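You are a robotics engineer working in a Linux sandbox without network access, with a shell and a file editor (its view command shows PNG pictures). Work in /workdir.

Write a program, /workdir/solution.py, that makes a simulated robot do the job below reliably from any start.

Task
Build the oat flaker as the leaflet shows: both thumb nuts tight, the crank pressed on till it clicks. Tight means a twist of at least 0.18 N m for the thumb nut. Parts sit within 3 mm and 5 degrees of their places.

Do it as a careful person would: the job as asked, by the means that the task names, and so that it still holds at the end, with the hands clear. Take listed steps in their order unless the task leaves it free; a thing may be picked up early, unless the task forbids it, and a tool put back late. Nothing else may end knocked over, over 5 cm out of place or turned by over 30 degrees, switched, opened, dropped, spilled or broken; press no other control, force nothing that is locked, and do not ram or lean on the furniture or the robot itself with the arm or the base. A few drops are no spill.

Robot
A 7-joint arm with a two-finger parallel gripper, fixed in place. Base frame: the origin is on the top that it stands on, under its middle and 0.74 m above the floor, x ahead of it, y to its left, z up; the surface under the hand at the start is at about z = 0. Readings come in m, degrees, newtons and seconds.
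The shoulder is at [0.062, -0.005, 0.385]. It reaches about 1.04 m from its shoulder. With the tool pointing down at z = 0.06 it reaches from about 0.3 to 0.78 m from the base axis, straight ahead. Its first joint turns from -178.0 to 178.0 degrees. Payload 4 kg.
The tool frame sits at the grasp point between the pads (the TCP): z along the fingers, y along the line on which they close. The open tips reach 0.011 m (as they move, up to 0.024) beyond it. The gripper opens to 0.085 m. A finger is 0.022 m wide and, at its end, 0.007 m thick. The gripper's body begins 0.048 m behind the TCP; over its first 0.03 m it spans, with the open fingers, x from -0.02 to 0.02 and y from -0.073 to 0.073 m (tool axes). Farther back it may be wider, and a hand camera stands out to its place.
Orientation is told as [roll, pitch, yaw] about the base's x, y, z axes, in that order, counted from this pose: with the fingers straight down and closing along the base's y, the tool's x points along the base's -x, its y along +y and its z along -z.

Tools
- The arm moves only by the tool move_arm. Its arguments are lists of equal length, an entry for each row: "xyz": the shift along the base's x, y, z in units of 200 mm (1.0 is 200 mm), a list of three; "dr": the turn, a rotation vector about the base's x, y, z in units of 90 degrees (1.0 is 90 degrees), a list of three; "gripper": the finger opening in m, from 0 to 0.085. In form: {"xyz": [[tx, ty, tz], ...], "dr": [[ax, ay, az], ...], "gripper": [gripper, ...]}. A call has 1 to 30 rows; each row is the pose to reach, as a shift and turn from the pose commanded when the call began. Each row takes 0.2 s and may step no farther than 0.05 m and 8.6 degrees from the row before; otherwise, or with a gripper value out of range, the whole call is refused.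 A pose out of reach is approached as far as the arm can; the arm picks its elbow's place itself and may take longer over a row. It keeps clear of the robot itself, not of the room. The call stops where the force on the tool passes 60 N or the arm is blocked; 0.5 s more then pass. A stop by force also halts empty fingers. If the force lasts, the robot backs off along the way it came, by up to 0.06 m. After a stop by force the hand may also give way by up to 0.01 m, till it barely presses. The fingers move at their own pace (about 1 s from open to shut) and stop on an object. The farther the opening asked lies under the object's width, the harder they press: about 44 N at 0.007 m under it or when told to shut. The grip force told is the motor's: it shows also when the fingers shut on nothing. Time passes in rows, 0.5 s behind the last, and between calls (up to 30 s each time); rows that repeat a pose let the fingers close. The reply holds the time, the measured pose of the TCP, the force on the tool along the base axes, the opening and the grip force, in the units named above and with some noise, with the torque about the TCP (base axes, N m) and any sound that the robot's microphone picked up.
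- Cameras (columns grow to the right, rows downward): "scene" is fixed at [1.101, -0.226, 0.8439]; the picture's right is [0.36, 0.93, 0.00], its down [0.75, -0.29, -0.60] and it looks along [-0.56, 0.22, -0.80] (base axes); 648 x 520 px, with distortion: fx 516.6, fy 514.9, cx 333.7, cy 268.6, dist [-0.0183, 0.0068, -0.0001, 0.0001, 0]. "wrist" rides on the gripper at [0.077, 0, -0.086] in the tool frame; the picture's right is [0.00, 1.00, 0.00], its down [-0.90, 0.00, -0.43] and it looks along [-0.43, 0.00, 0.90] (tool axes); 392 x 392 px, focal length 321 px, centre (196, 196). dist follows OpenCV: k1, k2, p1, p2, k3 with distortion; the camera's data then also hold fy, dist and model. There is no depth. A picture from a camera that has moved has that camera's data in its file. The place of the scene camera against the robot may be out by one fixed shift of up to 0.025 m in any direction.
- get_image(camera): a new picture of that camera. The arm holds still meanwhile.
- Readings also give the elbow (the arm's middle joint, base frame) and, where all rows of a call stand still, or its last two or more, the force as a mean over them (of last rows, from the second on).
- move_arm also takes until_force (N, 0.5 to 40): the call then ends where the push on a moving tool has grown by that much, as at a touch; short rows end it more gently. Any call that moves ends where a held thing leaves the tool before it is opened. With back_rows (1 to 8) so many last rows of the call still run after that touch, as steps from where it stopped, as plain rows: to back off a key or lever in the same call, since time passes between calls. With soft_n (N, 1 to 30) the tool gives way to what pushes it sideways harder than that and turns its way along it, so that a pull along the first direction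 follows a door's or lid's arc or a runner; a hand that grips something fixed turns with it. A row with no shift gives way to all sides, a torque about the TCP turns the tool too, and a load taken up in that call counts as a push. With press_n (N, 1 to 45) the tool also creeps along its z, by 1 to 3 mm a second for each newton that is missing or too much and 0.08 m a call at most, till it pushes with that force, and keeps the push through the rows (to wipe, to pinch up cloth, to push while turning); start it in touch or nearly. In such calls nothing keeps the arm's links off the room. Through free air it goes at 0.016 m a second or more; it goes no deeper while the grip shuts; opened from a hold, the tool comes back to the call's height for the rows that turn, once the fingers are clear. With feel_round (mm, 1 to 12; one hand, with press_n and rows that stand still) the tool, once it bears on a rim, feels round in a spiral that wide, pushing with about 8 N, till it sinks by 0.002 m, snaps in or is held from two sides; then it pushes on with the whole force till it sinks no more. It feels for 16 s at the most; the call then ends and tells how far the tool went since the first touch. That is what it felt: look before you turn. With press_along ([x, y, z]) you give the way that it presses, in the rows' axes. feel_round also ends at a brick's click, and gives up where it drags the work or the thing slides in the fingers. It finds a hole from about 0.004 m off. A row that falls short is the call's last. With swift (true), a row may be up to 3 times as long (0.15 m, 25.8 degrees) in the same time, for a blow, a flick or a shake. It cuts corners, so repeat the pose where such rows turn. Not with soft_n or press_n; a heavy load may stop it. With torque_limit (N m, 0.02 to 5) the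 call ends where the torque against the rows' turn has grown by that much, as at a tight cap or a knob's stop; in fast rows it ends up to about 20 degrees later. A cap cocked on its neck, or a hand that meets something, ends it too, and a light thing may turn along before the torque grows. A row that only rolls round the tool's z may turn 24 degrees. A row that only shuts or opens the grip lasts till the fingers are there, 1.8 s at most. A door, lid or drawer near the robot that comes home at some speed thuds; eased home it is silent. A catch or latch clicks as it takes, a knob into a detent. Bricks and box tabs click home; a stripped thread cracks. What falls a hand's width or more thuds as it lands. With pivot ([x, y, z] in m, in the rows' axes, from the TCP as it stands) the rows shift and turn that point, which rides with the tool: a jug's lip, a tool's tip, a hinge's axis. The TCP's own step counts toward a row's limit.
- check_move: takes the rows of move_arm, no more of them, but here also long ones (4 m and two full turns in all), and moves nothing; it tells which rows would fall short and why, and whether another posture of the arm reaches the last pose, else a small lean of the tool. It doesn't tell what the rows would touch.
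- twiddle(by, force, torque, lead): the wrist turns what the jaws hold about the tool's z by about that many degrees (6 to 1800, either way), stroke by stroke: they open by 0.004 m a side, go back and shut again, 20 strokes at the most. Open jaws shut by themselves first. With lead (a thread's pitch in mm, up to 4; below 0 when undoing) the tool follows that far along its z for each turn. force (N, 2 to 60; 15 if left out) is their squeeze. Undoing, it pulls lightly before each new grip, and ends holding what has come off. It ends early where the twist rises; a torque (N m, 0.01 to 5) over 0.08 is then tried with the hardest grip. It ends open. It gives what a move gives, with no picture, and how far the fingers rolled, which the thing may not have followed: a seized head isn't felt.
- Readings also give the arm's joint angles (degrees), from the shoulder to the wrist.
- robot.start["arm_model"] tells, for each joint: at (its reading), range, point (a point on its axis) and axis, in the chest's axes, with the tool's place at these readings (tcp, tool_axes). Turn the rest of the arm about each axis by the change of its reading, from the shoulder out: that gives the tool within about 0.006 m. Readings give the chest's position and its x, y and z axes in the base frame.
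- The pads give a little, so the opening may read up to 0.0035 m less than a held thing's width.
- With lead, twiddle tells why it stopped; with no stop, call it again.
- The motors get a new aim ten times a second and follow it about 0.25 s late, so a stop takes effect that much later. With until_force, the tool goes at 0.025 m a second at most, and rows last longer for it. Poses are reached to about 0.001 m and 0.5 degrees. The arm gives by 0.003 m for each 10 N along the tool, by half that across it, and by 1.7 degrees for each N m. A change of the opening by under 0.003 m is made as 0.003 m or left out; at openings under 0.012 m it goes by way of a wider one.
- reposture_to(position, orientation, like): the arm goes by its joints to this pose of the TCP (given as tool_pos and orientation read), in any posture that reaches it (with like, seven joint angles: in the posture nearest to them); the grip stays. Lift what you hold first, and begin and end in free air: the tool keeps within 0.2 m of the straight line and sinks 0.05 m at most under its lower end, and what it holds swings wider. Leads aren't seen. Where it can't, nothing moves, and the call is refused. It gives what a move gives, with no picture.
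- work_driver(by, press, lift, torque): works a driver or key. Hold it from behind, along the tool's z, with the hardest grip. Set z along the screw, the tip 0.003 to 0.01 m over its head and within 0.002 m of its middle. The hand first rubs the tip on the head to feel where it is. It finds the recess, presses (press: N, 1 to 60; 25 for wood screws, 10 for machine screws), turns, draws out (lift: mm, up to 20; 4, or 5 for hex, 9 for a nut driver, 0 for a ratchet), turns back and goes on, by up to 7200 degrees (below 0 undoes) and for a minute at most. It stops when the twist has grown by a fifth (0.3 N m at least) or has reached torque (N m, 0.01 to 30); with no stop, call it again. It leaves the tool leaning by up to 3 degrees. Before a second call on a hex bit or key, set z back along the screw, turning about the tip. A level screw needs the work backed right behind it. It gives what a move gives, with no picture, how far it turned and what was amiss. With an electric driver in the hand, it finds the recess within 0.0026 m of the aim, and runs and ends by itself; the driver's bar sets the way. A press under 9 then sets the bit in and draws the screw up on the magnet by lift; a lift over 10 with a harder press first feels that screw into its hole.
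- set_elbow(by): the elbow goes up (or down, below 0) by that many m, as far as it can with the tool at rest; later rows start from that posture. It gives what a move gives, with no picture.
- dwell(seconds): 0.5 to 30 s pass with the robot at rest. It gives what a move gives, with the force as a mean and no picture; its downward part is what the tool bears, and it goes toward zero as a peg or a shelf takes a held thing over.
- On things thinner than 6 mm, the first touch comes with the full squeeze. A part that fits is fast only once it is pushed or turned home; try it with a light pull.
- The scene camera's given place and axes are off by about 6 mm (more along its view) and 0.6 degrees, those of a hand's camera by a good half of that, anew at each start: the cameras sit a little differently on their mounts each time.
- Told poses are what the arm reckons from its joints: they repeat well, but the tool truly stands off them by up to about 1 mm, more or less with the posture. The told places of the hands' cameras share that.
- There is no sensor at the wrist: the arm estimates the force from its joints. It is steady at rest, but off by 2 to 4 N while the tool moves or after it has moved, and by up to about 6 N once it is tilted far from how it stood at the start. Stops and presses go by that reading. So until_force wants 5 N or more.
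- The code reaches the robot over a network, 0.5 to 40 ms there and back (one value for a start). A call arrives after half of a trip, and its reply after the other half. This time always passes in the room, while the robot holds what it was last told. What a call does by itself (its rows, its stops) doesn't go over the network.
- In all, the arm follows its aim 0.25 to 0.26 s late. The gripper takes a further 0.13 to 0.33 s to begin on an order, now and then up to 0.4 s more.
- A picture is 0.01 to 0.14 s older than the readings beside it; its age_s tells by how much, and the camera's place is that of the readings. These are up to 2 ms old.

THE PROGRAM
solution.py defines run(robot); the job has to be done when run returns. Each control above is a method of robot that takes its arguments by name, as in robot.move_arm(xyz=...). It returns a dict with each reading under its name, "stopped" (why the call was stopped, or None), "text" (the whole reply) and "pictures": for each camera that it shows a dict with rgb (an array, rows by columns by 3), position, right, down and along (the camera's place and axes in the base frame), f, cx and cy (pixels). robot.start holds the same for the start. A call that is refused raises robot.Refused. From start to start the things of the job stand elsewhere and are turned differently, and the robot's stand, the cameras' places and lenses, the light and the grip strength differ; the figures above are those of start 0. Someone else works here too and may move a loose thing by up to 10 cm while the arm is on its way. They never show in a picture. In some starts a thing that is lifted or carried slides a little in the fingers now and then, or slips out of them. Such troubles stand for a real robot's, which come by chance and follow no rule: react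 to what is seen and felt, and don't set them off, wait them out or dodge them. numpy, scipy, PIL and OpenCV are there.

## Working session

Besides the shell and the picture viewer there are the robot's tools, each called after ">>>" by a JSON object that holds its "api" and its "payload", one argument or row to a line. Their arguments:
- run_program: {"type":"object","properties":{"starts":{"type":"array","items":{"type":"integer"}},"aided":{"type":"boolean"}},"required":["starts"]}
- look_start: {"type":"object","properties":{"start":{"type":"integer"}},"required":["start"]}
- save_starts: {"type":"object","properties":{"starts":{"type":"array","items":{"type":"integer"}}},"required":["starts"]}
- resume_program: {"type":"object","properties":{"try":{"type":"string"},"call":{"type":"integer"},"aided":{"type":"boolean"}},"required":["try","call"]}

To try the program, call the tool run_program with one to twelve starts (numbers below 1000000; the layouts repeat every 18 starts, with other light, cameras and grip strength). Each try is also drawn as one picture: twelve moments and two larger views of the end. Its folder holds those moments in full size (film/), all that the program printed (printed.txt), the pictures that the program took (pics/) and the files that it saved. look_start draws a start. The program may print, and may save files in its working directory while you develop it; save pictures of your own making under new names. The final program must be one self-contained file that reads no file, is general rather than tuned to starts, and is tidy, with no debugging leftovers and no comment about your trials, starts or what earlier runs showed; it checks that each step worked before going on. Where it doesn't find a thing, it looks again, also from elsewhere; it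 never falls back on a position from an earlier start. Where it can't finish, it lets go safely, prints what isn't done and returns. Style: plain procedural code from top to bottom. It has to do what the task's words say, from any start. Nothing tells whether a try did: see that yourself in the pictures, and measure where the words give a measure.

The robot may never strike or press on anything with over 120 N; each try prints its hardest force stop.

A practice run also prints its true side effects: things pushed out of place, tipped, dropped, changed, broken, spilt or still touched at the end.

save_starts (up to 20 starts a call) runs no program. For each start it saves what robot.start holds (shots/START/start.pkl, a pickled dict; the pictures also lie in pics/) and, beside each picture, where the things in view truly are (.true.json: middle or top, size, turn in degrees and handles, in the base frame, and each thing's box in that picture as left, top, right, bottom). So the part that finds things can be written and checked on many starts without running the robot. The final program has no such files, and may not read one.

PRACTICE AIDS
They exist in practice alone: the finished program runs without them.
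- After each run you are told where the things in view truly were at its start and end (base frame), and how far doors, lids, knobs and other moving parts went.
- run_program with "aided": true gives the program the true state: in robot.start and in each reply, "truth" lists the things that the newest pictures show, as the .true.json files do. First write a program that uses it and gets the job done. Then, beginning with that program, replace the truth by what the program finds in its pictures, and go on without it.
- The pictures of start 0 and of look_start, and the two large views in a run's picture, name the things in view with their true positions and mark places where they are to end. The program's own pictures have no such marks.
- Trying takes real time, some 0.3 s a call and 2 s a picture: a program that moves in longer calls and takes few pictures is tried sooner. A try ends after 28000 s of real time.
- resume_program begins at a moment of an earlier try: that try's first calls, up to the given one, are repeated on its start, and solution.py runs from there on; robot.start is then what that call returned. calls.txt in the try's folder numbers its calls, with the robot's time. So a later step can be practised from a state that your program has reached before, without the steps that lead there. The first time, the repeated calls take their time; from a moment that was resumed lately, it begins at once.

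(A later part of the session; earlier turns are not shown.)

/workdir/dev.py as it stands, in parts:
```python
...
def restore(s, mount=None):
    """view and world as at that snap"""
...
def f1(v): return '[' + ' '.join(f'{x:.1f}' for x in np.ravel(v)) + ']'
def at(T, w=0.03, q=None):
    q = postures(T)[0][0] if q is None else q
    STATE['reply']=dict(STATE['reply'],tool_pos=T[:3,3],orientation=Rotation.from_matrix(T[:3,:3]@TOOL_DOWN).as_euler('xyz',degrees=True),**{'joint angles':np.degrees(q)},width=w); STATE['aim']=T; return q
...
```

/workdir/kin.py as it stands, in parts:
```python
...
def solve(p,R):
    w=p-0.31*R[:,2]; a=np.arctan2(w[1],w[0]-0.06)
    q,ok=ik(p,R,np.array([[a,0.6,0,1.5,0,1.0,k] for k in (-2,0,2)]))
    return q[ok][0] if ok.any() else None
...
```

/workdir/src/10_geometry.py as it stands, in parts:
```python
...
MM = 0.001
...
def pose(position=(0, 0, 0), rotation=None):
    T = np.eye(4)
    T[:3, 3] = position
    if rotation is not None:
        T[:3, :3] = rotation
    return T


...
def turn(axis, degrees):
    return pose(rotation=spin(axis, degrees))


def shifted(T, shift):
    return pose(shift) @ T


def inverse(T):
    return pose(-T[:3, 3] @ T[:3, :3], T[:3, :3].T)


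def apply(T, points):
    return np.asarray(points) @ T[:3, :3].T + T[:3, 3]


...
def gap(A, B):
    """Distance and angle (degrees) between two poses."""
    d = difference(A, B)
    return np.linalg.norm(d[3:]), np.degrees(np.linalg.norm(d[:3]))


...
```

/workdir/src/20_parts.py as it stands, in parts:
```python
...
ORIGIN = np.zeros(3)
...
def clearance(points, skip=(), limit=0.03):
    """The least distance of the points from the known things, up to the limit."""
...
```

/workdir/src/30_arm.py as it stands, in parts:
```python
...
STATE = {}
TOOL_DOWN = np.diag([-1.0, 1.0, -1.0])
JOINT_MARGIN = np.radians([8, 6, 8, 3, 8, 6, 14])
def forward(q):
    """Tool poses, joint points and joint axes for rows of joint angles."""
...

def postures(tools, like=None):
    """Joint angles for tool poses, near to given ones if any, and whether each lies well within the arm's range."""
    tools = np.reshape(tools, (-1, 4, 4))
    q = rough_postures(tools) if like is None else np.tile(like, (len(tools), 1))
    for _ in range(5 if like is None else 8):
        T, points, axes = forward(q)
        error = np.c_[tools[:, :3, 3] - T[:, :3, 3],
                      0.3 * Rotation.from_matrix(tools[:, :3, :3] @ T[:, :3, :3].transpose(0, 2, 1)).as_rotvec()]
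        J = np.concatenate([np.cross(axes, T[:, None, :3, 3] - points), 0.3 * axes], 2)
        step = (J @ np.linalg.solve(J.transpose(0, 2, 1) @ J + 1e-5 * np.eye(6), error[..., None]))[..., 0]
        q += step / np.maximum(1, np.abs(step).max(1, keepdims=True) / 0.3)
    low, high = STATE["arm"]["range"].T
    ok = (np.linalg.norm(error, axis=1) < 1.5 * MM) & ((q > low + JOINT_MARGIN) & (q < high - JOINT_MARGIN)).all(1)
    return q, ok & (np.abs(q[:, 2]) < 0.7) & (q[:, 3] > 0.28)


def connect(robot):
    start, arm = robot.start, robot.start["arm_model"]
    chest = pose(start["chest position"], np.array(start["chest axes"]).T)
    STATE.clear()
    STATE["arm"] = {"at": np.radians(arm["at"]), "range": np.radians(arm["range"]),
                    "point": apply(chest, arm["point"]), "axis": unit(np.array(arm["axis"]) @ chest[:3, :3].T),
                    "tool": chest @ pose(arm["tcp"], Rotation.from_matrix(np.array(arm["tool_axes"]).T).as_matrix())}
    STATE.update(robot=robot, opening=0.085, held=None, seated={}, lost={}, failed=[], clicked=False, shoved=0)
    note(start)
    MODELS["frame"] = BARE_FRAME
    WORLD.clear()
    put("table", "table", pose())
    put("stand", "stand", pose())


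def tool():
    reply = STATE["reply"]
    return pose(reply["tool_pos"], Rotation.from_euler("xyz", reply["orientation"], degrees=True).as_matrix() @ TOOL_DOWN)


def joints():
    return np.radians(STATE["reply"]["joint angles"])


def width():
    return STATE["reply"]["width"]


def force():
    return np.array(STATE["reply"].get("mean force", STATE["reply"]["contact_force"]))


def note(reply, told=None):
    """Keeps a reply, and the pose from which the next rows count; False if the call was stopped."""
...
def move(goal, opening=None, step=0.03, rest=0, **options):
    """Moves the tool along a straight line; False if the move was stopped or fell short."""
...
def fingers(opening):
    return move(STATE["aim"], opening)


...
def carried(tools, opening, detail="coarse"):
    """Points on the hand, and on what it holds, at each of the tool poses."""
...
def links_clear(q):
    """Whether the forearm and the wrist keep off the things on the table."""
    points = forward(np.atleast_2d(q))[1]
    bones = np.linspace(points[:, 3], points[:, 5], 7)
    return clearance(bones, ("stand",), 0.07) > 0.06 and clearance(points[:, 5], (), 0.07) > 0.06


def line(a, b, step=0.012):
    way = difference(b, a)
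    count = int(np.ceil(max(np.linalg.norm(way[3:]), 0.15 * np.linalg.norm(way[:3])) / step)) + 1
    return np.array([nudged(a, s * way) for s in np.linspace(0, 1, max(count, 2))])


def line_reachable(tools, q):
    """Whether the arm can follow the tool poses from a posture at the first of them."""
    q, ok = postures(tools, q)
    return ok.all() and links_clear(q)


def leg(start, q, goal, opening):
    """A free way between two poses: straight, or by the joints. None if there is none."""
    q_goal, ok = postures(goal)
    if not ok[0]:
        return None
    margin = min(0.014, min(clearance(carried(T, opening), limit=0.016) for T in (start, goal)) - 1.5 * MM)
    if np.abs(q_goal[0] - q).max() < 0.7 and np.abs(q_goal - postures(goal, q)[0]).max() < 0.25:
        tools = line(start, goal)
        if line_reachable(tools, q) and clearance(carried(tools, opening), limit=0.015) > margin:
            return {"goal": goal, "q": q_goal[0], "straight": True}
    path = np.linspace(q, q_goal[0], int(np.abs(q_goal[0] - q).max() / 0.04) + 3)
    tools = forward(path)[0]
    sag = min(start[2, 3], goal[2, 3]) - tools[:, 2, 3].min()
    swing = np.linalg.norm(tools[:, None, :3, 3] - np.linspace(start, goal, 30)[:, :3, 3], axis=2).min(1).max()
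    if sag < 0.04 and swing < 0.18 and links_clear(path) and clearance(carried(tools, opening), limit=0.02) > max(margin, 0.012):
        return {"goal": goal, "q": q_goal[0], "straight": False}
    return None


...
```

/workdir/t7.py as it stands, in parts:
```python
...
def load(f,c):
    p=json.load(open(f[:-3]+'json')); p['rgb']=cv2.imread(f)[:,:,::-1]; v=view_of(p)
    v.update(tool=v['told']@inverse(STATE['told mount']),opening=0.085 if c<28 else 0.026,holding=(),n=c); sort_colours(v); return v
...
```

```bash
cd /workdir && cat dev.py dev_log.py build.py lg.sh both.sh; cat t19.py t21.py
```

```text
import os,glob,pickle,json,time
os.environ['OMP_NUM_THREADS']='1'; os.environ['OPENBLAS_NUM_THREADS']='1'
for _f in sorted(glob.glob('/workdir/src/*.py')): exec(compile(open(_f).read(),_f,'exec'))
class FakeRobot:
    def __init__(s,start): s.start=start
def truth_of(i):
    t={}
    for j in (i%18,i%18+18):
        for c in ('scene','wrist'):
            for k,x in enumerate(json.load(open(f'/workdir/shots/{j}/pics/000_{c}.true.json'))['things']):
                if not any(y['name']==x['name'] and np.abs(np.array(y['centre'])-x['centre']).max()<0.004 for y in t.values()): t[len(t)]=x
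    if i%18==8: t[99]=dict(name='flaker board',centre=[0.468,0.1,0.011],yaw=44,tilt=0)
    return list(t.values())
def data_of(i):
    f={0:'009_start18',12:'009_start30'}.get(i, f'010_start{i}' if i<9 else f'011_start{i}')
    d=pickle.load(open(f'/workdir/runs/{f}/data.pkl','rb'))
    for v in d['survey']+d['frame']+[v for _,vs in d['close'] for v in vs]:
        if v: v['rgb']=v['rgb'].astype(np.float32); v['tone']=16*np.sqrt(v['rgb']+10); v['holding']=()
    connect(FakeRobot(d['start'])); STATE['mount']=STATE['told mount']=d['mount']
    put('board','board',d['board'])
    for v in d['survey']+d['frame']+[v for _,vs in d['close'] for v in vs]: sort_colours(v)
    return d
def tile(ims,n,path):
    ims=[np.clip(i,0,255).astype(np.uint8) for i in ims]
    while len(ims)%n: ims.append(ims[0]*0)
    cv2.imwrite(path,np.vstack([np.hstack(ims[i:i+n]) for i in range(0,len(ims),n)])[:,:,::-1])

KIND={'flaker frame':'frame','flake scoop':'scoop','bearing bar':'bearing','keeper bar':'keeper','drive roller':'drive roller','idle roller':'idle roller','bridge plate':'bridge','hopper':'hopper','hopper lid':'lid','thumb nut':'nut','crank handle':'crank','flaker board':'board','flaker leaflet':'leaflet'}
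def truth_pose(t):
    k=KIND[t['name']]; R=spin(Z,t['yaw'])
    if k=='crank': R=R@spin(Z,-90)@spin(X,90)
    if 'roller' in k: R=R@spin(Z,90)
    if k=='board': return pose((*t['centre'][:2],0),R)
    return pose(np.array(t['centre'])-R@MODELS[k]['middle'],R)
def draw(view,things=None,K=1,skipself=True):
    im=cv2.resize(np.clip(view['rgb'],0,255).astype(np.uint8),None,fx=K,fy=K,interpolation=cv2.INTER_CUBIC)
    for name,th in (things or WORLD).items():
        if th['kind'] in ('table','stand','rest','cradle'): continue
        sh=MODELS[th['kind']]; idx,c=outline(sh,th['T'],view,(name,id(sh)))
        for u in (pixels(view,apply(th['T'],sh['point'][idx]))+0.5)*K-0.5: cv2.circle(im,tuple(int(round(x)) for x in u),0 if K<2 else 1,(255,0,255),-1)
    return im

def classes(v):
    C=np.array([(255,120,0),(255,255,0),(0,200,0),(255,0,0),(200,200,200),(0,80,80),(200,0,200),(20,40,110)],float)
    return np.einsum('chw,ck->hwk',v['colours'].reshape(8,392,392),C).clip(0,255)

def snaps_of(run):
    out=[]
    with open(f'/workdir/runs/{run}/snaps.pkl','rb') as f:
        while True:
            try: out.append(pickle.load(f))
            except EOFError: return out
def restore(s, mount=None):
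    """view and world as at that snap"""
    if 'arm' not in STATE: connect(FakeRobot(pickle.load(open('/workdir/shots/15/start.pkl','rb'))))
    WORLD.clear(); WORLD.update({n:dict(t) for n,t in s['world'].items()}); MODELS['frame']=BARE_FRAME; STATE['seated']={}
    for n,p in s['seated'].items(): join(n,p['home'],p['T'])
    STATE.update(held=s['held'] and dict(s['held']),mount=s['mount'] if mount is None else mount); STATE['told mount']=s['told mount']
    v=view_of(s['pic']); v.update(tool=s['tool'],opening=s['opening'],holding=())
    if s['held']: v['holding']=((MODELS[s['held']['kind']],s['tool']@s['held']['grip']),)
    sort_colours(v); return v
def f1(v): return '[' + ' '.join(f'{x:.1f}' for x in np.ravel(v)) + ']'
def at(T, w=0.03, q=None):
    q = postures(T)[0][0] if q is None else q
    STATE['reply']=dict(STATE['reply'],tool_pos=T[:3,3],orientation=Rotation.from_matrix(T[:3,:3]@TOOL_DOWN).as_euler('xyz',degrees=True),**{'joint angles':np.degrees(q)},width=w); STATE['aim']=T; return q
def from_ck(pattern):
    keep,world,reply=pickle.load(open(glob.glob(pattern)[0],'rb'))
    STATE.clear(); STATE.update(keep,reply=reply); STATE.setdefault('failed',[]); WORLD.clear(); WORLD.update(world); MODELS['frame']=BARE_FRAME
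    for name,part in list(STATE['seated'].items()): join(name,part['home'],part['T'])


import pickle, time, base64, zlib
_LOG = open('log.txt', 'w', buffering=1); _N = [0]; _D = [0]
STOP_AFTER = None
RESUME = None
def log(*a): print(f"{STATE.get('reply', {}).get('time_s', 0):.0f}s #{_N[0]}", *a, file=_LOG)
def f1(v): return '[' + ' '.join(f'{x:.1f}' for x in np.ravel(v)) + ']'
def d6(A, B, axes=np.eye(3)):
    d = difference(A, B); return f"turn{f1(np.degrees(d[:3] @ axes))} shift{f1(1e3 * d[3:] @ axes)}"
_USUAL = ('text', 'time_s', 'tool_pos', 'orientation', 'contact_force', 'mean force', 'wrist_torque', 'width', 'gripper_force', 'joint angles', 'elbow', 'chest position', 'chest axes', 'pictures', 'truth', 'taken')
class Spy:
    def __init__(s, r): s.r = r; s.start = r.start; s.Refused = r.Refused
    def __getattr__(s, n):
        def call(**k):
            _N[0] += 1; before = tool() if 'reply' in STATE else None
            try: out = getattr(s.r, n)(**k)
            except s.r.Refused as e: _N[0] -= 1; log('REFUSED', n, str(e)[:200]); raise
            other = {a: b for a, b in out.items() if not a.startswith(('stopped', 'joints allow')) and a not in _USUAL}
            if n not in ('move_arm', 'get_image', 'reposture_to'): log('  ', n, k, str(out.get('stopped'))[:70], other, 'w', out.get('width'), 'tq', out.get('wrist_torque'))
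            elif out.get('stopped') or other or 'short' in out['text'] or 'press_n' in k:
                log('  ', n, 'stopped:', str(out.get('stopped'))[:62], 'F', out.get('contact_force'), 'w', out.get('width'), other)
            if 'press_n' in k: log('     moved (tool axes)', f1(1e3 * (np.array(out['tool_pos']) - before[:3, 3]) @ before[:3, :3]))
            if n == 'get_image': STATE['last picture'] = out['pictures'][k['camera']]
            if 'truth' in out: STATE['truth'] = out['truth']
            return out
        return call
def _save(view, tag, extra=()):
    K = 2
    im = cv2.resize(np.clip(view['rgb'], 0, 255).astype(np.uint8), None, fx=K, fy=K, interpolation=cv2.INTER_CUBIC)
    items = [(n, MODELS[t['kind']], t['T'], (255, 0, 255)) for n, t in WORLD.items() if n in KINDS] + [('h', s, T, (0, 255, 0)) for s, T in view['holding']]
    for name, sh, T, col in items:
        idx, c = outline(sh, T, view, (name, id(sh)) if name == 'h' else (name,))
        for u in (pixels(view, apply(T, sh['point'][idx])) + 0.5) * K - 0.5: cv2.circle(im, tuple(int(round(x)) for x in u), 1, col, -1)
    _D[0] += 1; cv2.imwrite(f'd{_N[0]:04d}_{_D[0] % 10}_{tag}.jpg', im[:, :, ::-1], [1, 85])
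def _wrap(name, after):
    inner = globals()[name]
    def outer(*a, **k):
        ctx = {'grip': STATE.get('held') and STATE['held']['grip'], 'frame': WORLD.get('frame', {}).get('T'), 't': time.process_time(), 'W': {n: t['T'] for n, t in WORLD.items()}}
        out = inner(*a, **k); after(out, ctx, *a, **k); return out
    globals()[name] = outer
_TRUE = {'frame': 'flaker frame', 'scoop': 'flake scoop', 'bearing': 'bearing bar', 'keeper': 'keeper bar', 'bridge': 'bridge plate', 'lid': 'hopper lid', 'nut': 'thumb nut', 'crank': 'crank handle'}
def _err(kind, T, axes=np.eye(3)):
    ts = [np.array(t['centre']) for t in STATE.get('truth', ()) if t['name'] == _TRUE.get(kind, kind)]
    m = apply(T, (BARE_FRAME if kind == 'frame' else MODELS[kind])['middle'])
    if not ts: return ''
    t = min((t for t in STATE['truth'] if t['name'] == _TRUE.get(kind, kind)), key=lambda t: np.linalg.norm(t['centre'] - m))
    return 'ERR' + f1(1e3 * (m - t['centre']) @ axes) + f" tilt {angle(T[:3, 0 if kind == 'crank' or 'roller' in kind else 2], Z):.0f}/{t['tilt']}" 
_wrap('see_grip', lambda q, c, v: (log(f"   grip q={q:.2f}", d6(STATE['held']['grip'], c['grip']), _err(STATE['held']['kind'], v['tool'] @ STATE['held']['grip'], v['tool'][:3, :3])), _save(v, 'grip')))
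_wrap('see_frame', lambda ok, c, vs: (log('   frame', ok, d6(WORLD['frame']['T'], c['frame'], c['frame'][:3, :3]), _err('frame', WORLD['frame']['T'], vs[-1]['tool'][:3, :3])), len(vs) > 1 or _save(vs[-1], 'frame')))
_wrap('views_round', lambda vs, c, *a, **k: STATE.update({'last views': vs}))
_wrap('recognise', lambda r, c, n, *a, **k: STATE.get('stocked') and log(f"   recognise {n} q={r['quality']:.2f}", (f1(1e3 * apply(r['T'], MODELS[KINDS[n]]['middle'])), f"up {f1(r['T'][2, :3] * 10)}") if r['T'] is not None else ''))
_wrap('locate', lambda ok, c, n: log('  locate', n, ok, d6(WORLD[n]['T'], c['W'][n]) if n in WORLD and n in c['W'] else '', _err(KINDS[n], WORLD[n]['T']) if n in WORLD else ''))
_wrap('plan_for', lambda p, c, n: log('  plan', n, p and f"cost {p['cost']:.1f} x{p['transfers']} w{p['hold']['width'] * 1e3:.0f} G{f1(1e3 * inverse(p['hold']['grip'])[:3, 3])} dir{f1(10 * p['hold']['grip'][2, :3])} tilts {angle(p['take']['tool'][:3, 2], -Z):.0f},{angle(p['leave']['tool'][:3, 2], -Z):.0f} open {p['take']['opening'] * 1e3:.0f}", f"{time.process_time() - c['t']:.0f}s"))
_wrap('take', lambda ok, c, n, p: log('  take', n, ok, 'w', width(), 'F', STATE['reply']['gripper_force']))
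_wrap('travel', lambda ok, c, *a, **k: ok or log('   travel failed'))
_wrap('feel', lambda left, c, *a, **k: log(f"   feel left {left * 1e3:.1f} F", f1(force())))
for _n in ('set_down', 'put_aside', 'bring_to_seat', 'let_go'): _wrap(_n, lambda ok, c, *a, _n=_n, **k: log('  ' + _n, ok))
def _seat(ok, c, n, home):
    T = STATE['seated'][n]['T'] if ok else inverse(WORLD['frame']['T']) @ WORLD[n]['T'] if n in WORLD and 'frame' in WORLD else home
    log('  check_seat', n, ok, d6(T, home), STATE.pop('seat fit', ''), _err(KINDS[n], WORLD['frame']['T'] @ T) if 'frame' in WORLD else '')
    for v in STATE['last views']: _save(v, 'seat')
_wrap('check_seat', _seat)
_wrap('join', lambda r, c, n, home, T: n in c['W'] and STATE.update({'seat fit': 'seen ' + d6(inverse(WORLD['frame']['T']) @ c['W'][n], home)}))
def _stock(ok, c):
    STATE['stocked'] = True
    log('stock', ok, 'mount', d6(STATE['mount'], STATE['told mount']), 'missing', [n for n in KINDS if n not in WORLD])
_wrap('take_stock', _stock)
_snap = snap
def snap():
    v = _snap()
    with open('snaps.pkl', 'ab') as f:
        pickle.dump({'n': _N[0], 'pic': STATE['last picture'], 'tool': v['tool'], 'opening': v['opening'], 'held': STATE['held'] and dict(STATE['held']), 'mount': STATE['mount'],
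                     'told mount': STATE['told mount'], 'world': {n: dict(t) for n, t in WORLD.items()}, 'seated': dict(STATE['seated'])}, f)
    return v
class TooMany(Exception): pass
_TRIES = [0]; MAX_TRIES = 7
_locate = locate
def locate(name):
    _TRIES[0] += name != 'frame'
    if _TRIES[0] > MAX_TRIES: raise TooMany
    return _locate(name)
_install, _run, _take_stock, _connect = install, run, take_stock, connect
def _checkpoint(tag):
    keep = {k: v for k, v in STATE.items() if k not in ('robot', 'reply', 'truth', 'last picture', 'last views')}
    pickle.dump((keep, dict(WORLD), {k: v for k, v in STATE['reply'].items() if k != 'pictures'}), open(f"ck_{_N[0]:04d}_{tag.replace(' ', '')}.pkl", 'wb'))
def install(name):
    if name in STATE['seated']: return True
    _checkpoint(name); log('INSTALL', name)
    _TRIES[0] = 0
    try: _install(name)
    except (TooMany, Stuck) as e: log('FAILED', name, repr(e)); raise Stuck('dev: ' + repr(e))
    log('INSTALLED', name)
    if name == STOP_AFTER or name == 'crank': _checkpoint('end')
    if name == STOP_AFTER: raise Stuck('dev stop')
def _restore(robot):
    n, (keep, world, reply) = pickle.loads(zlib.decompress(base64.b64decode(RESUME)))
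    _N[0] = n; STATE.clear(); STATE.update(keep, robot=robot, reply=reply); WORLD.clear(); WORLD.update(world)
    STATE.setdefault('failed', []); STATE.setdefault('clicked', False); STATE.setdefault('shoved', 0)
    for name, part in list(STATE['seated'].items()): join(name, part['home'], part['T'] if abs(part['T'][2, 3] - part['home'][2, 3]) < 1e-6 else part['home'])
def run(robot):
    global take_stock, connect
    if RESUME: connect, take_stock = _restore, lambda: True
    _run(Spy(robot))
for _n in ('screw_down', 'screw_again', 'press_on', 'push_home', 'drag', 'measure_frame', 'locate_frame'): _wrap(_n, lambda ok, c, *a, _n=_n, **k: log('  ' + _n, ok))
"""python build.py [--stop NAME] [--resume runs/X/ck_..pkl] [--extra file] [--final]"""
import sys,glob,pickle,zlib,base64,re,os
a=sys.argv[1:]; opt=lambda k: a[a.index(k)+1] if k in a else None
s=''.join(open(f).read() for f in sorted(glob.glob('/workdir/src/*.py')))
if '--final' not in a:
    d=open('/workdir/dev_log.py').read()
    if opt('--stop'): d=d.replace('STOP_AFTER = None','STOP_AFTER = %r'%opt('--stop'))
    if opt('--resume'):
        f=glob.glob(opt('--resume'))[0]; n=int(re.search(r'ck_(\d+)',f).group(1))
        d=d.replace('RESUME = None','RESUME = %r'%base64.b64encode(zlib.compress(pickle.dumps((n,pickle.load(open(f,'rb')))))))
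        print('resume',os.path.basename(os.path.dirname(f)),'call',n)
    s+=d
    if opt('--extra'): s+='\n\n'+open(opt('--extra')).read()
compile(s,'solution.py','exec'); open('/workdir/solution.py','w').write(s)
# lg.sh run pattern-from [lines]
cut -c1-${W:-160} runs/$1/log.txt | sed 's/stopped: stopped in //; s/the force on the tool changed by as much as */touch /; s/it sank and bears again, or is held from two/sank/' | awk -v p="$2" '$0~p{f=1} f' | grep -v "${V:-let_go\|bring_to_seat True\|INSTALLED\|zzzz}" | head -${3:-60}
(timeout 570 python $1 'range(0,18,2)' > tmp/o1 2>&1 & timeout 570 python $1 'range(1,18,2)' > tmp/o2 2>&1; wait); cat tmp/o1 tmp/o2
exec(open('dev.py').read())
cases=[]
def why(run,ck,name,n_plan,n_take):
    from_ck(f'runs/{run}/ck_*_{ck}.pkl')
    S=snaps_of(run)
    restore([x for x in S if x['n']>n_plan][0]); STATE['held']=None; p=plan_for(name); print(run,n_take,'cost',round(p['cost'],1),f1(1e3*inverse(p['hold']['grip'])[:3,3]))
    s=[x for x in S if x['n']==n_take][0]; restore(s)
    held=STATE['held']; w=held['width']; q=at(s['tool'],w)
    goal=shifted(p['leave']['part']@inverse(held['grip']),0.04*Z if p['leave']['seat'] is None else p['leave']['seat']['path'][0])
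    cases.append((run,s,goal,q))
    print('  now',f1(np.degrees(q)), f1(1e3*s['tool'][:3,3]))
    for l in route(goal,w) or ():
        tools=forward(np.linspace(q,l['q'],60))[0]; a,b=tools[0],tools[-1]
        sag=min(a[2,3],b[2,3])-tools[:,2,3].min(); swing=np.linalg.norm(tools[:, None, :3, 3] - np.linspace(a, b, 30)[:, :3, 3], axis=2).min(1).max()
        same=np.linalg.norm(tools[:,:3,3]-np.linspace(a,b,60)[:,:3,3],axis=1).max()
        print('  leg',f1(np.degrees(l['q'])),f1(1e3*l['goal'][:3,3]),l['straight'],f'sag {sag:.3f} swing {swing:.3f} timed {same:.3f}'); q=l['q']
why('024_start12','bearing1','bearing 1',90,99)
why('024_start12','bearing1','bearing 1',131,140)
why('024_start12','bearing2','bearing 2',239,248)
why('024_start13','nut1','nut 1',361,372)
why('024_start13','nut1','nut 1',345,353)
why('024_start3','nut2','nut 2',389,396)
why('024_start3','nut2','nut 2',426,433)
why('024_start0','bearing2','bearing 2',107,116)
why('024_start5','keeper2','keeper 2',270,281)
why('024_start5','keeper2','keeper 2',297,307)
pickle.dump(cases,open('tmp/routes.pkl','wb'))
exec(open('dev.py').read())
import sys
def explained(kind,T,views,skip,region):
    shape=MODELS[kind]; out=[]
    for view,mask in zip(views,region):
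        tone=16*np.sqrt(view['rgb']+10)
        g=np.linalg.norm(np.dstack([cv2.Sobel(tone,-1,1,0),cv2.Sobel(tone,-1,0,1)]),axis=2)/4
        idx,_=outline(shape,T,view,skip); img=np.ones((392*4,392*4),np.uint8)
        for a,b in zip(*[pixels(view,apply(T,shape['point'][idx]+s*MM*shape['tangent'][idx])) for s in(-1.1,1.1)]): cv2.line(img,tuple(np.round(a*4).astype(int).tolist()),tuple(np.round(b*4).astype(int).tolist()),0)
        d=cv2.distanceTransform(img,cv2.DIST_L2,3)[::4,::4]/4
        w=ramp(g,5,20)*mask; out.append((w*ramp(d,2.5,1)).sum()/w.sum())
    return np.mean(out)
def region(kind,Ts,views):
    out=[]
    for v in views:
        m=np.zeros((392,392),np.uint8)
        for T in Ts: cv2.fillConvexPoly(m,cv2.convexHull(np.round(pixels(v,apply(T,MODELS[kind]['corners']))).astype(np.int32)),1)
        out.append(cv2.dilate(m,np.ones((3,3))))
    return out
def cases():
    for c in pickle.load(open('tmp/cases.pkl','rb')):
        if c['name'][0]!=sys.argv[2]: continue
        vs=[restore(s) for s in c['snaps']]; yield c['tag'],c['name'],vs,c['true'],c['tilt']
    for i in range(18):
        d=data_of(i); m,W=pickle.load(open(f'tmp/w{i}.pkl','rb')); WORLD.update(W); STATE['mount']=m
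        for t,vs in d['close']:
            k=KIND[t['name']]
            if k[0]==sys.argv[2] and k in('nut','bearing') and (t['tilt']>5 or i%3==0):
                yield f'data{i}',min([n for n in KINDS if KINDS[n]==k],key=lambda n:np.linalg.norm(middle_of(n)-t['centre'])),vs,np.array(t['centre']),t['tilt']
if __name__=='__main__':
  for k,(tag,name,vs,true,tilt) in enumerate(cases()):
    if k%2!=int(sys.argv[1]): continue
    kind=KINDS[name]; WORLD[name]=dict(kind=kind,T=pose((0,0,-1))); r=recognise(name,true+0.002,vs,0.005)
    if r['T'] is None: print(tag,'none'); continue
    T=r['T']; maps=[evidence(v,MAIN_COLOUR[kind],(name,)) for v in vs]
    c=pose(Z*(8.9*MM if kind=='nut' and abs(T[2,2])<0.9 else MODELS[kind]['middle'][2]))
    rs=[judge(name,kind,G,vs,maps,trust((0.2,0.2,10),(10,10,0.3)),0) for G in (T,T@c@turn(Y,180)@inverse(c))]
    reg=region(kind,[x['T'] for x in rs],vs); row=[]
    for x in rs:
        e=np.linalg.norm(apply(x['T'],MODELS[kind]['middle'])-true)*1e3; ti=angle(x['T'][:3,2],Z)
        row.append((e+abs(ti-tilt)/10,f"e{e:.1f} t{ti:.0f} q{x['quality']:.2f} x{explained(kind,x['T'],vs,(name,),reg):.2f}",x['quality'],explained(kind,x['T'],vs,(name,),reg)))
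    wrong=row[0][0]>row[1][0]; row.sort()
    print(f'{tag:18s} {tilt:3d}',row[0][1],'|',row[1][1],f'dq {row[0][2]-row[1][2]:+.2f} dx {row[0][3]-row[1][3]:+.2f}','WRONG'*int(wrong),flush=True)
```

```bash
cd /workdir && grep -h REFUSED runs/024_start*/log.txt | cut -c1-260 | sort | uniq -c | head; python t19.py 2>&1 | cut -c1-170
```

```text
      2 1261s #451 REFUSED reposture_to it found no way there; nothing moved
      1 220s #99 REFUSED reposture_to it found no way there; nothing moved
      1 284s #128 REFUSED reposture_to it found no way there; nothing moved
      1 307s #141 REFUSED reposture_to it found no way there; nothing moved
      1 353s #166 REFUSED reposture_to it found no way there; nothing moved
      1 4s #3 REFUSED reposture_to it found no way there; nothing moved
      1 519s #248 REFUSED reposture_to it found no way there; nothing moved
      1 523s #249 REFUSED reposture_to it found no way there; nothing moved
      2 6s #5 REFUSED reposture_to it found no way there; nothing moved
      4 708s #372 REFUSED reposture_to it found no way there; nothing moved
024_start12 99 cost 16.8 [0.0 23.1 -2.9]
  now [-13.9 75.5 -0.0 69.2 -51.7 -32.0 32.0] [830.1 -321.1 79.3]
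  leg [-14.0 40.0 0.0 81.7 -21.4 80.9 -38.3] [504.9 4.7 274.6] False sag 0.000 swing 0.125 timed 0.135
  leg [-14.0 53.5 0.0 87.1 -23.7 63.4 -30.7] [504.9 4.7 124.6] True sag 0.000 swing 0.006 timed 0.006
024_start12 140 cost 9.7 [0.0 -5.1 23.9]
  now [18.1 43.4 -0.0 132.6 -54.4 -26.9 7.0] [486.2 20.8 107.4]
  leg [18.1 37.9 -0.0 132.5 -64.7 -24.0 18.3] [486.2 20.8 137.4] True sag 0.000 swing 0.001 timed 0.001
  leg [-33.5 63.5 0.0 59.5 -36.6 105.8 -35.2] [525.7 -93.6 247.2] False sag 0.037 swing 0.129 timed 0.168
  leg [-33.5 69.0 0.0 59.1 -35.9 101.6 -32.1] [525.7 -93.6 187.2] True sag 0.000 swing 0.001 timed 0.001
024_start12 248 cost 10.5 [0.0 23.1 23.9]
  now [18.4 40.2 -0.0 133.0 -59.1 -25.7 12.0] [485.6 21.5 125.0]
  leg [18.4 22.9 0.0 129.5 73.0 22.8 -116.1] [485.6 21.5 225.0] False sag 0.000 swing 0.116 timed 0.119
  leg [24.4 57.5 0.0 91.2 66.0 69.3 33.0] [600.2 -44.0 187.3] False sag 0.000 swing 0.009 timed 0.028
024_start13 372 cost 18.7 [0.0 -16.3 -10.3]
  now [8.1 76.3 0.0 71.1 -74.9 -44.8 37.1] [826.4 -102.9 64.9]
  leg [33.7 53.5 -1.7 82.9 -8.1 18.0 6.3] [614.6 408.9 129.7] False sag 0.000 swing 0.134 timed 0.143
  leg [61.2 56.5 0.0 91.1 16.1 60.2 17.3] [309.6 300.7 83.3] False sag 0.018 swing 0.057 timed 0.064
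024_start13 353 cost 10.7 [0.0 -12.4 26.0]
  now [-16.2 75.9 -0.0 37.0 -17.8 54.6 60.5] [820.6 -138.7 73.5]
024_start3 396 cost 13.4 [0.0 -20.8 23.4]
  now [-19.9 44.3 0.0 125.6 -83.8 19.5 -75.1] [461.3 -35.7 87.0]
  leg [-34.7 85.7 0.0 60.1 -39.6 101.6 158.2] [473.6 -50.4 76.9] False sag 0.000 swing 0.106 timed 0.107
024_start3 433 cost 10.7 [0.0 -16.4 24.2]
  now [-2.6 61.6 0.1 76.2 2.0 72.2 3.3] [485.1 -29.2 84.0]
024_start0 116 cost 18.6 [18.8 -18.8 10.5]
  now [38.9 60.6 0.0 104.2 84.9 43.9 19.9] [574.4 141.2 68.3]
024_start5 281 cost 19.4 [18.9 -0.9 6.0]
  now [-18.3 58.1 0.0 134.5 65.5 -49.2 15.6] [449.4 96.6 81.8]
  leg [-18.3 52.4 0.0 135.7 69.2 -47.4 10.2] [449.4 96.6 111.8] True sag 0.000 swing 0.001 timed 0.000
  leg [-12.7 35.8 -0.0 92.4 18.8 51.4 30.5] [533.4 -185.2 231.8] False sag 0.034 swing 0.112 timed 0.137
  leg [-7.0 74.5 0.1 53.7 4.9 96.5 5.6] [488.6 -79.0 83.9] False sag 0.000 swing 0.017 timed 0.017
024_start5 307 cost 19.3 [18.9 -0.9 6.0]
  now [-44.3 58.2 0.0 135.7 63.2 -49.8 17.3] [448.9 -83.9 81.7]
```

```bash
cd /workdir && cat > t23.py <<'E'
exec(open('dev.py').read())
for i in range(18):
    m,W=pickle.load(open(f'tmp/w{i}.pkl','rb'))
    B=W['board']['T']
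    if apply(inverse(B),W['leaflet']['T'][:3,3])[1]<0: B=B@turn(Z,180)
    st=pickle.load(open(f'shots/{i}/start.pkl','rb'))
    print(i,'base uv',f1(100*apply(inverse(B),ORIGIN)[:2]),'x dir',f1(B[0,:2]),'tool',f1(100*apply(inverse(B),st['tool_pos'])),'frame',f1(100*apply(inverse(B),W['frame']['T'][:3,3])[:2]))
E
python t23.py; grep -l "#3 REFUSED\|#5 REFUSED" runs/024_start*/log.txt; head -8 runs/024_start16/calls.txt | cut -c1-200; cat t4.py t1.py
```

```text
0 base uv [39.9 35.0] x dir [-0.7 -0.7] tool [26.4 -14.2 37.1] frame [-0.0 -2.5]
1 base uv [-40.1 24.6] x dir [0.7 -0.7] tool [8.4 37.1 28.5] frame [-0.1 -2.5]
2 base uv [45.0 28.7] x dir [-0.7 -0.7] tool [13.5 -15.5 36.9] frame [-0.1 -10.3]
3 base uv [-35.0 39.8] x dir [0.0 -1.0] tool [-23.9 -6.2 34.2] frame [0.4 -4.7]
4 base uv [-45.0 29.9] x dir [0.7 -0.7] tool [1.3 1.6 35.5] frame [-1.9 -10.2]
5 base uv [-30.2 39.8] x dir [0.0 -1.0] tool [-0.4 -5.6 37.7] frame [-0.3 1.1]
6 base uv [-45.1 30.0] x dir [1.0 0.0] tool [-16.5 -8.0 36.9] frame [3.6 -10.4]
7 base uv [-35.1 39.8] x dir [0.0 -1.0] tool [7.6 19.4 37.0] frame [-3.7 -8.1]
8 base uv [-40.5 25.5] x dir [0.7 -0.7] tool [13.5 31.6 31.3] frame [-2.4 -0.1]
9 base uv [-40.2 25.8] x dir [0.7 -0.7] tool [-27.0 -13.9 27.7] frame [-8.9 -8.0]
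10 base uv [43.3 30.5] x dir [-0.7 -0.7] tool [3.8 -6.8 28.1] frame [-0.0 -2.5]
11 base uv [39.6 34.8] x dir [-0.7 -0.7] tool [21.2 -3.8 30.3] frame [-0.2 -8.1]
12 base uv [43.5 29.8] x dir [-0.7 -0.7] tool [23.2 -13.9 34.3] frame [-1.6 -5.2]
13 base uv [39.9 34.9] x dir [-0.7 -0.7] tool [-6.2 32.4 37.6] frame [-0.1 -5.4]
14 base uv [-45.1 30.0] x dir [0.7 -0.7] tool [1.1 26.0 35.3] frame [-0.0 -2.5]
15 base uv [-40.2 30.0] x dir [1.0 -0.0] tool [-11.4 -7.9 28.8] frame [-0.1 -2.5]
16 base uv [44.2 30.3] x dir [-1.0 -0.0] tool [3.2 -5.3 34.6] frame [1.7 -9.5]
17 base uv [43.5 31.9] x dir [-0.7 -0.7] tool [21.1 -8.2 38.4] frame [-2.5 -5.6]
runs/024_start15/log.txt
runs/024_start16/log.txt
1 1.5 s move_arm
2 4.0 s move_arm
3 4.0 s get_image
4 6.5 s move_arm
5 6.5 s get_image
6 9.3 s move_arm
7 9.3 s get_image
8 12.1 s reposture_to
exec(open('dev.py').read())
import sys
F0=MODELS['frame']
ORDER=['scoop','bearing 1','bearing 2','idle roller','drive roller','keeper 1','keeper 2','bridge','nut 1','nut 2','hopper','lid','crank']
if 0 in eval(sys.argv[1]):
  for k in MAIN_COLOUR:
    if k!='frame': t0=time.time(); print(k,len(grips_of(k)['G']),f'{time.time()-t0:.1f}s',end='; ')
  print()
for i in eval(sys.argv[1]):
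    connect(FakeRobot(pickle.load(open(f'shots/{i}/start.pkl','rb')))); m,W=pickle.load(open(f'tmp/w{i}.pkl','rb')); WORLD.update(W); STATE['seated']={}; MODELS['frame']=F0
    msg=''; t0=time.time()
    for n in ORDER:
        if n not in WORLD: msg+=f' {n}?'; continue
        kind=WORLD[n]['kind']; seats=seats_for(kind); t1=time.time()
        p=plan_for(n)
        if p is None: msg+=f' **{n} NONE r={np.linalg.norm(middle_of(n)):.2f}**'
        else: msg+=f" {n[:3]}{p['cost']:.0f}"+(f"x{p['transfers']}" if p['transfers']>1 else '')+f"[{p['hold']['width']*1e3:.0f},{angle(p['take']['tool'][:3,2],-Z):.0f},{angle(p['leave']['tool'][:3,2],-Z):.0f}]"
        if time.time()-t1>8: msg+=f'({time.time()-t1:.0f}s)'
        home=(p['leave']['seat'] if p and p['leave']['seat'] else seats[0])['home']
        join(n,home,home)
    print(i,f'{time.time()-t0:.0f}s',msg,flush=True)
exec(open('dev.py').read())
import sys
PARTS=list(KINDS.items())
def verdict(name,kind,tr,q):
    t=min([t for t in tr if KIND[t['name']]==kind],key=lambda t:np.linalg.norm(middle_of(name)-t['centre']))
    e=np.linalg.norm(middle_of(name)-t['centre'])*1e3; tilt=angle(WORLD[name]['T'][:3,2],Z)
    if kind=='keeper': tilt=min(tilt,180-tilt)
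    bad=e>4 or (abs(tilt-t['tilt'])>7 and 'roller' not in kind and kind!='crank')
    if kind in('frame','scoop','drive roller'): bad|=angle(WORLD[name]['T'][:3,0],truth_pose(t)[:3,0])>8
    return f" {name[:3]}{q:.2f}"+(f"(**{e:.0f}mm {tilt:.0f}/{t['tilt']}**)" if bad else '')
for i in eval(sys.argv[1]):
    d=data_of(i); t0=time.time(); views=d['survey']
    tr=truth_of(i)
    find_board(views); find_leaflet(views)
    for n in ('frame','hopper','bridge','lid'): find(n,views)
    calibrate(views+d['frame'],[n for n in ('board','frame','hopper','bridge','lid') if n in WORLD]); t1=time.time()-t0
    m1=STATE['mount']
    msg=''
    for n in ('board','leaflet'):
        t=[t for t in tr if KIND[t['name']]==n]
        if t: msg+=f" {n} {np.linalg.norm(middle_of(n)[:2]-t[0]['centre'][:2])*1e3:.0f}mm"
    msg+='\n   '
    for name,kind in PARTS:
        q=find(name,views+d['frame'] if name=='frame' else views)
        msg+=verdict(name,kind,tr,q) if name in WORLD else f' **{name} MISSING {q:.2f}**'
    calibrate(views+d['frame'],['board']+[n for n,_ in PARTS if n in WORLD])
    msg+='\n    close:'
    for t,vs in d['close']:
        kind=KIND[t['name']]; c=[n for n,k in PARTS if k==kind and n in WORLD]
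        if not c: continue
        name=min(c,key=lambda n:np.linalg.norm(middle_of(n)-t['centre']))
        r=recognise(name,np.array(t['centre'])+0.003,vs,0.005); T,q=r['T'],r['quality']
        if T is not None: put(name,kind,T)
        msg+=verdict(name,kind,tr,q)
    print(i,f'{t1:.0f}s {time.time()-t0:.0f}s',np.round(difference(inverse(m1)@STATE['mount'],pose())*[57.3,57.3,57.3,1e3,1e3,1e3],1),msg,flush=True)
    pickle.dump((STATE['mount'],dict(WORLD)),open(f'tmp/w{i}.pkl','wb'))
```

```bash
cd /workdir && cp -r src tmp/src_024 && python - <<'E'
import re
p='src/30_arm.py'; s=open(p).read()
i=s.index('def leg(start')
s=s[:i]+'''def knots_between(q, q_goal, pieces):
    """Postures that lead from one to another in so many pieces, bent so that the tool keeps to its straight line."""
    knots = np.linspace(q, q_goal, pieces + 1)
    wanted = np.linspace(*forward(knots[[0, -1]])[0][:, :3, 3], pieces + 1)
    for _ in range(5 * (pieces > 1)):
        T, points, axes = forward(knots)
        J = np.cross(axes, T[:, None, :3, 3] - points)[:, [0, 1, 3]]
        step = J @ np.linalg.solve(J.transpose(0, 2, 1) @ J + 2e-3 * np.eye(3), (wanted - T[:, :3, 3])[..., None])
        knots[:, [0, 1, 3]] += step[..., 0]
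    return knots


def leg(start, q, goal, q_goal, opening):
    """A free way between two poses and their postures, straight or by the joints, as steps. None if there is none."""
    margin = min(0.014, min(clearance(carried(T, opening), limit=0.016) for T in (start, goal)) - 1.5 * MM)
    if np.abs(q_goal - q).max() < 0.7 and np.abs(q_goal - postures(goal, q)[0]).max() < 0.25:
        tools = line(start, goal)
        if line_reachable(tools, q) and clearance(carried(tools, opening), limit=0.015) > margin:
            return [{"goal": goal, "q": q_goal, "straight": True}]
    for pieces in (1, 2, 3, 5):
        knots = knots_between(q, q_goal, pieces)
        path = np.concatenate([np.linspace(a, b, int(np.abs(b - a).max() / 0.04) + 3) for a, b in zip(knots, knots[1:])])
        tools = forward(path)[0]
        swing = np.linalg.norm(tools[:, None, :3, 3] - np.linspace(start, goal, 40)[:, :3, 3], axis=2).min(1).max()
        if swing > (0.045 if STATE["held"] else 0.09) or np.abs(np.diff(knots, axis=0)).max() > 2.4:
            continue
        if (within_range(knots[1:-1]).all() and links_clear(path)
                and clearance(carried(tools, opening), limit=0.02) > max(margin, 0.012)):
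            goals = [*forward(knots)[0][1:-1], goal]
            return [{"goal": T, "q": knot, "straight": False} for T, knot in zip(goals, knots[1:])]
        break
    return None


def route(goal, opening):
    """Steps that lead to the goal, over the things between if need be. None if there is no way."""
    q_goal, ok = postures(goal)
    ends = (tool(), joints()), (goal, q_goal[0])
    detours = [(rise, back) for rise in (0, 0.03, 0.06, 0.1, 0.15, 0.2, 0.27) for back in (0, 0.06)]

    @functools.cache
    def beside(end, rise, back):
        """A pose off the start (0) or the goal (1), its posture, and the steps from or to that end."""
        T, q = ends[end]
        if not rise + back:
            return T, q, []
        off = shifted(T, rise * Z - back * T[:3, 2])
        for like in (q, None):
            (q_off,), (fits,) = postures(off, like)
            steps = fits and leg(*((off, q_off, T, q) if end else (T, q, off, q_off)), opening)
            if steps:
                return off, q_off, steps
        return None

    pairs = sorted(itertools.product(detours, repeat=2),
                   key=lambda pair: np.sum(pair) + 0.04 * np.count_nonzero(np.sum(pair, 1)) + 0.1 * np.sum(pair, 0)[1])
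    for arch, (first, last) in itertools.product((0, 0.12, 0.25), pairs) if ok[0] else ():
        if not (beside(0, *first) and beside(1, *last)):
            continue
        (here, q, steps), (there, q_there, closing) = beside(0, *first), beside(1, *last)
        if arch:
            halfway = knots_between(q, q_there, 2)[1]
            top = shifted(forward(halfway[None])[0][0], arch * Z)
            (q_top,), (fits,) = postures(top, halfway)
            upward = fits and leg(here, q, top, q_top, opening)
            if not upward:
                continue
            here, q, steps = top, q_top, steps + upward
        across = leg(here, q, there, q_there, opening)
        if across:
            return steps + across + closing
    return None


def swing_to(goal, q, halvings=3):
    """Goes to a pose by the joints; in shorter pieces of the same way if the arm won't take it in one."""
    robot = STATE["robot"]
    angles = Rotation.from_matrix(goal[:3, :3] @ TOOL_DOWN).as_euler("xyz", degrees=True)
    try:
        return note(robot.reposture_to(position=goal[:3, 3].tolist(), orientation=angles.tolist(), like=np.degrees(q).tolist()))
    except robot.Refused:
        if not halvings:
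            return move(goal)
    halfway = (joints() + q) / 2
    return swing_to(forward(halfway[None])[0][0], halfway, halvings - 1) and swing_to(goal, q, halvings - 1)


def travel(goal, opening=None):
    """Takes the hand through free air to a pose; False if there is no way, or if it met something and went back."""
    if opening is not None and abs(opening - STATE["opening"]) > MM:
        if clearance(carried(tool(), opening)) < 4 * MM:
            move(tool() @ pose(-0.04 * Z))
        fingers(opening)
    for _ in range(3):
        steps = route(goal, width())
        if steps is None:
            return False
        for step in steps:
            went = move(step["goal"]) if step["straight"] else swing_to(step["goal"], step["q"])
            if not went and (np.linalg.norm(force()) > 15 or "force" in str(STATE["reply"].get("stopped"))):
                STATE["bumps"] += 1
                return False
            if not went or step is not steps[-1] and np.abs(joints() - step["q"]).max() > 0.3:
                break
        if gap(goal, tool())[0] < 4 * MM and gap(goal, tool())[1] < 2:
            return True
    return False
'''
s=s.replace('''    low, high = STATE["arm"]["range"].T
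    ok = (np.linalg.norm(error, axis=1) < 1.5 * MM) & ((q > low + JOINT_MARGIN) & (q < high - JOINT_MARGIN)).all(1)
    return q, ok & (np.abs(q[:, 2]) < 0.7) & (q[:, 3] > 0.28)
''','''    return q, (np.linalg.norm(error, axis=1) < 1.5 * MM) & within_range(q)
''')
s=s.replace('''def postures(tools, like=None):''','''def within_range(q):
    """Which postures keep well off the joints' limits, with the elbow up and bent."""
    low, high = STATE["arm"]["range"].T
    return ((q > low + JOINT_MARGIN) & (q < high - JOINT_MARGIN)).all(1) & (np.abs(q[:, 2]) < 0.7) & (q[:, 3] > 0.28)


def postures(tools, like=None):''')
s=s.replace('clicked=False, shoved=0)','clicked=False, shoved=0, bumps=0)')
open(p,'w').write(s)
E
grep -h "stopped:" runs/024_start*/log.txt | sed 's/.*stopped: //' | cut -c1-62 | sed 's/row [0-9]*/row N/' | sort | uniq -c | sort -rn | head -12
cat > t24.py <<'E'
exec(open('dev.py').read())
for run,s,goal,q in pickle.load(open('tmp/routes.pkl','rb')):
    restore(s); w=STATE['held']['width']; at(s['tool'],w,q); t0=time.time()
    r=route(goal,w)
    print(run,s['n'],f1(np.degrees(q)),f'{time.time()-t0:.1f}s')
    for l in r or (): print('    ',f1(np.degrees(l['q'])),f1(1e3*l['goal'][:3,3]),l['straight'])
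E
python t24.py
```

```text
     49 stopped in row N: the force on the tool changed by as much as 
     35 stopped in row N: it sank and bears again, or is held from two
      4 stopped in row N: the arm was blocked (hand on something outsi
      3 the held thing left the tool; the commanded pose is now the me
      2 stopped in row N: the force on the tool changed by as much as
      1 the force on the tool passed its limit at 70 N (the readings a
      1 the force on the tool passed its limit at 63 N (the readings a
      1 the force on the tool passed its limit at 60 N (the readings a
      1 stopped in row N: the force on the tool passed its limit at 60
      1 None F [3.4, -0.1, 6.7] w 0.016 {'the tool went since the firs
      1 None F [3.0, 8.0, 5.2] w 0.0256 {'the tool went since the firs
      1 None F [2.8, -3.0, 10.0] w 0.0252 {'the tool went since the fi
024_start12 99 [-13.9 75.5 -0.0 69.2 -51.7 -32.0 32.0] 0.9s
     [-21.3 44.4 0.5 92.9 -36.8 24.6 -2.9] [667.5 -157.9 176.9] False
     [-13.4 39.9 1.1 81.7 -21.9 81.1 -37.8] [504.9 4.7 274.6] False
     [-14.1 53.5 0.0 87.0 -23.7 63.4 -30.7] [504.9 4.7 124.6] True
024_start12 140 [18.1 43.4 -0.0 132.6 -54.4 -26.9 7.0] 0.3s
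     [-23.3 37.0 -0.2 111.6 -45.4 39.4 -14.2] [505.9 -36.2 177.2] False
     [-33.6 63.5 -0.3 59.4 -36.4 105.7 -35.4] [525.7 -93.6 247.2] False
     [-33.5 69.0 0.0 59.0 -35.9 101.7 -32.1] [525.7 -93.6 187.2] True
024_start12 248 [18.4 40.2 -0.0 133.0 -59.1 -25.7 12.0] 0.3s
     [-0.9 32.1 -0.8 121.6 -19.1 8.6 20.8] [519.2 16.7 165.6] False
     [8.3 35.3 -1.6 99.5 20.9 42.8 29.5] [553.0 11.4 206.4] False
     [28.6 51.8 -2.3 89.0 60.9 77.1 38.2] [586.8 6.2 247.2] False
     [24.4 57.5 0.0 91.2 66.0 69.3 33.1] [600.2 -44.0 187.3] True
024_start13 372 [8.1 76.3 0.0 71.1 -74.9 -44.8 37.1] 0.5s
     [6.9 59.6 -2.2 77.2 -84.7 -44.3 52.5] [826.4 -102.9 214.9] True
     [5.3 40.8 -1.5 111.2 -51.1 -9.5 40.8] [654.2 31.7 171.0] False
     [15.5 40.1 -0.7 110.6 -17.5 25.4 29.1] [481.9 166.2 127.2] False
     [61.1 56.5 0.0 91.1 16.1 60.2 17.4] [309.6 300.7 83.3] False
024_start13 353 [-16.2 75.9 -0.0 37.0 -17.8 54.6 60.5] 1.4s
     [-15.9 66.5 1.3 30.5 -16.7 70.1 55.8] [820.6 -138.7 223.5] True
     [3.7 39.4 0.7 96.0 14.6 26.0 45.7] [650.2 -2.4 195.6] False
     [8.7 31.9 0.2 134.0 45.9 -18.1 35.7] [479.9 133.9 167.7] False
     [-0.1 61.6 -0.4 140.9 77.2 -62.2 25.6] [309.6 270.3 139.9] False
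     [0.4 72.7 0.1 136.2 74.2 -64.3 32.5] [309.6 270.3 79.9] True
024_start3 396 [-19.9 44.3 0.0 125.6 -83.8 19.5 -75.1] 0.0s
     [-41.6 64.9 0.1 105.5 -61.7 60.5 41.6] [467.5 -42.9 81.9] False
     [-34.8 85.7 0.1 60.1 -39.6 101.6 158.2] [473.6 -50.4 76.9] False
024_start3 433 [-2.6 61.6 0.1 76.2 2.0 72.2 3.3] 0.0s
     [-11.1 44.5 0.1 112.0 -22.9 26.7 -5.9] [475.5 -25.6 92.0] False
     [7.2 41.7 0.1 133.3 -47.8 -18.8 -15.0] [466.2 -22.3 100.1] False
     [39.3 66.1 0.1 135.7 -72.8 -64.3 -24.2] [456.8 -18.9 108.2] False
     [39.3 71.4 0.1 133.2 -71.5 -65.2 -27.1] [456.8 -18.9 78.2] True
024_start0 116 [38.9 60.6 0.0 104.2 84.9 43.9 19.9] 0.1s
     [14.5 39.0 -1.1 121.4 83.4 0.8 5.5] [516.7 125.9 124.5] False
     [-17.2 39.1 -2.3 134.4 81.8 -42.3 -8.9] [458.9 110.8 180.7] False
     [-15.4 50.4 0.1 134.0 71.3 -46.3 5.8] [458.9 110.8 120.7] True
024_start5 281 [-18.3 58.1 0.0 134.5 65.5 -49.2 15.6] 0.1s
     [5.7 39.2 0.0 127.7 45.4 0.8 12.4] [462.4 38.3 102.5] False
     [11.2 47.4 0.0 99.8 25.2 50.8 9.2] [475.5 -20.4 123.2] False
     [-7.1 68.6 0.0 55.4 5.1 100.7 6.0] [488.6 -79.0 143.9] False
     [-7.1 74.5 0.1 53.8 4.9 96.5 5.7] [488.6 -79.0 83.9] True
024_start5 307 [-44.3 58.2 0.0 135.7 63.2 -49.8 17.3] 0.0s
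```

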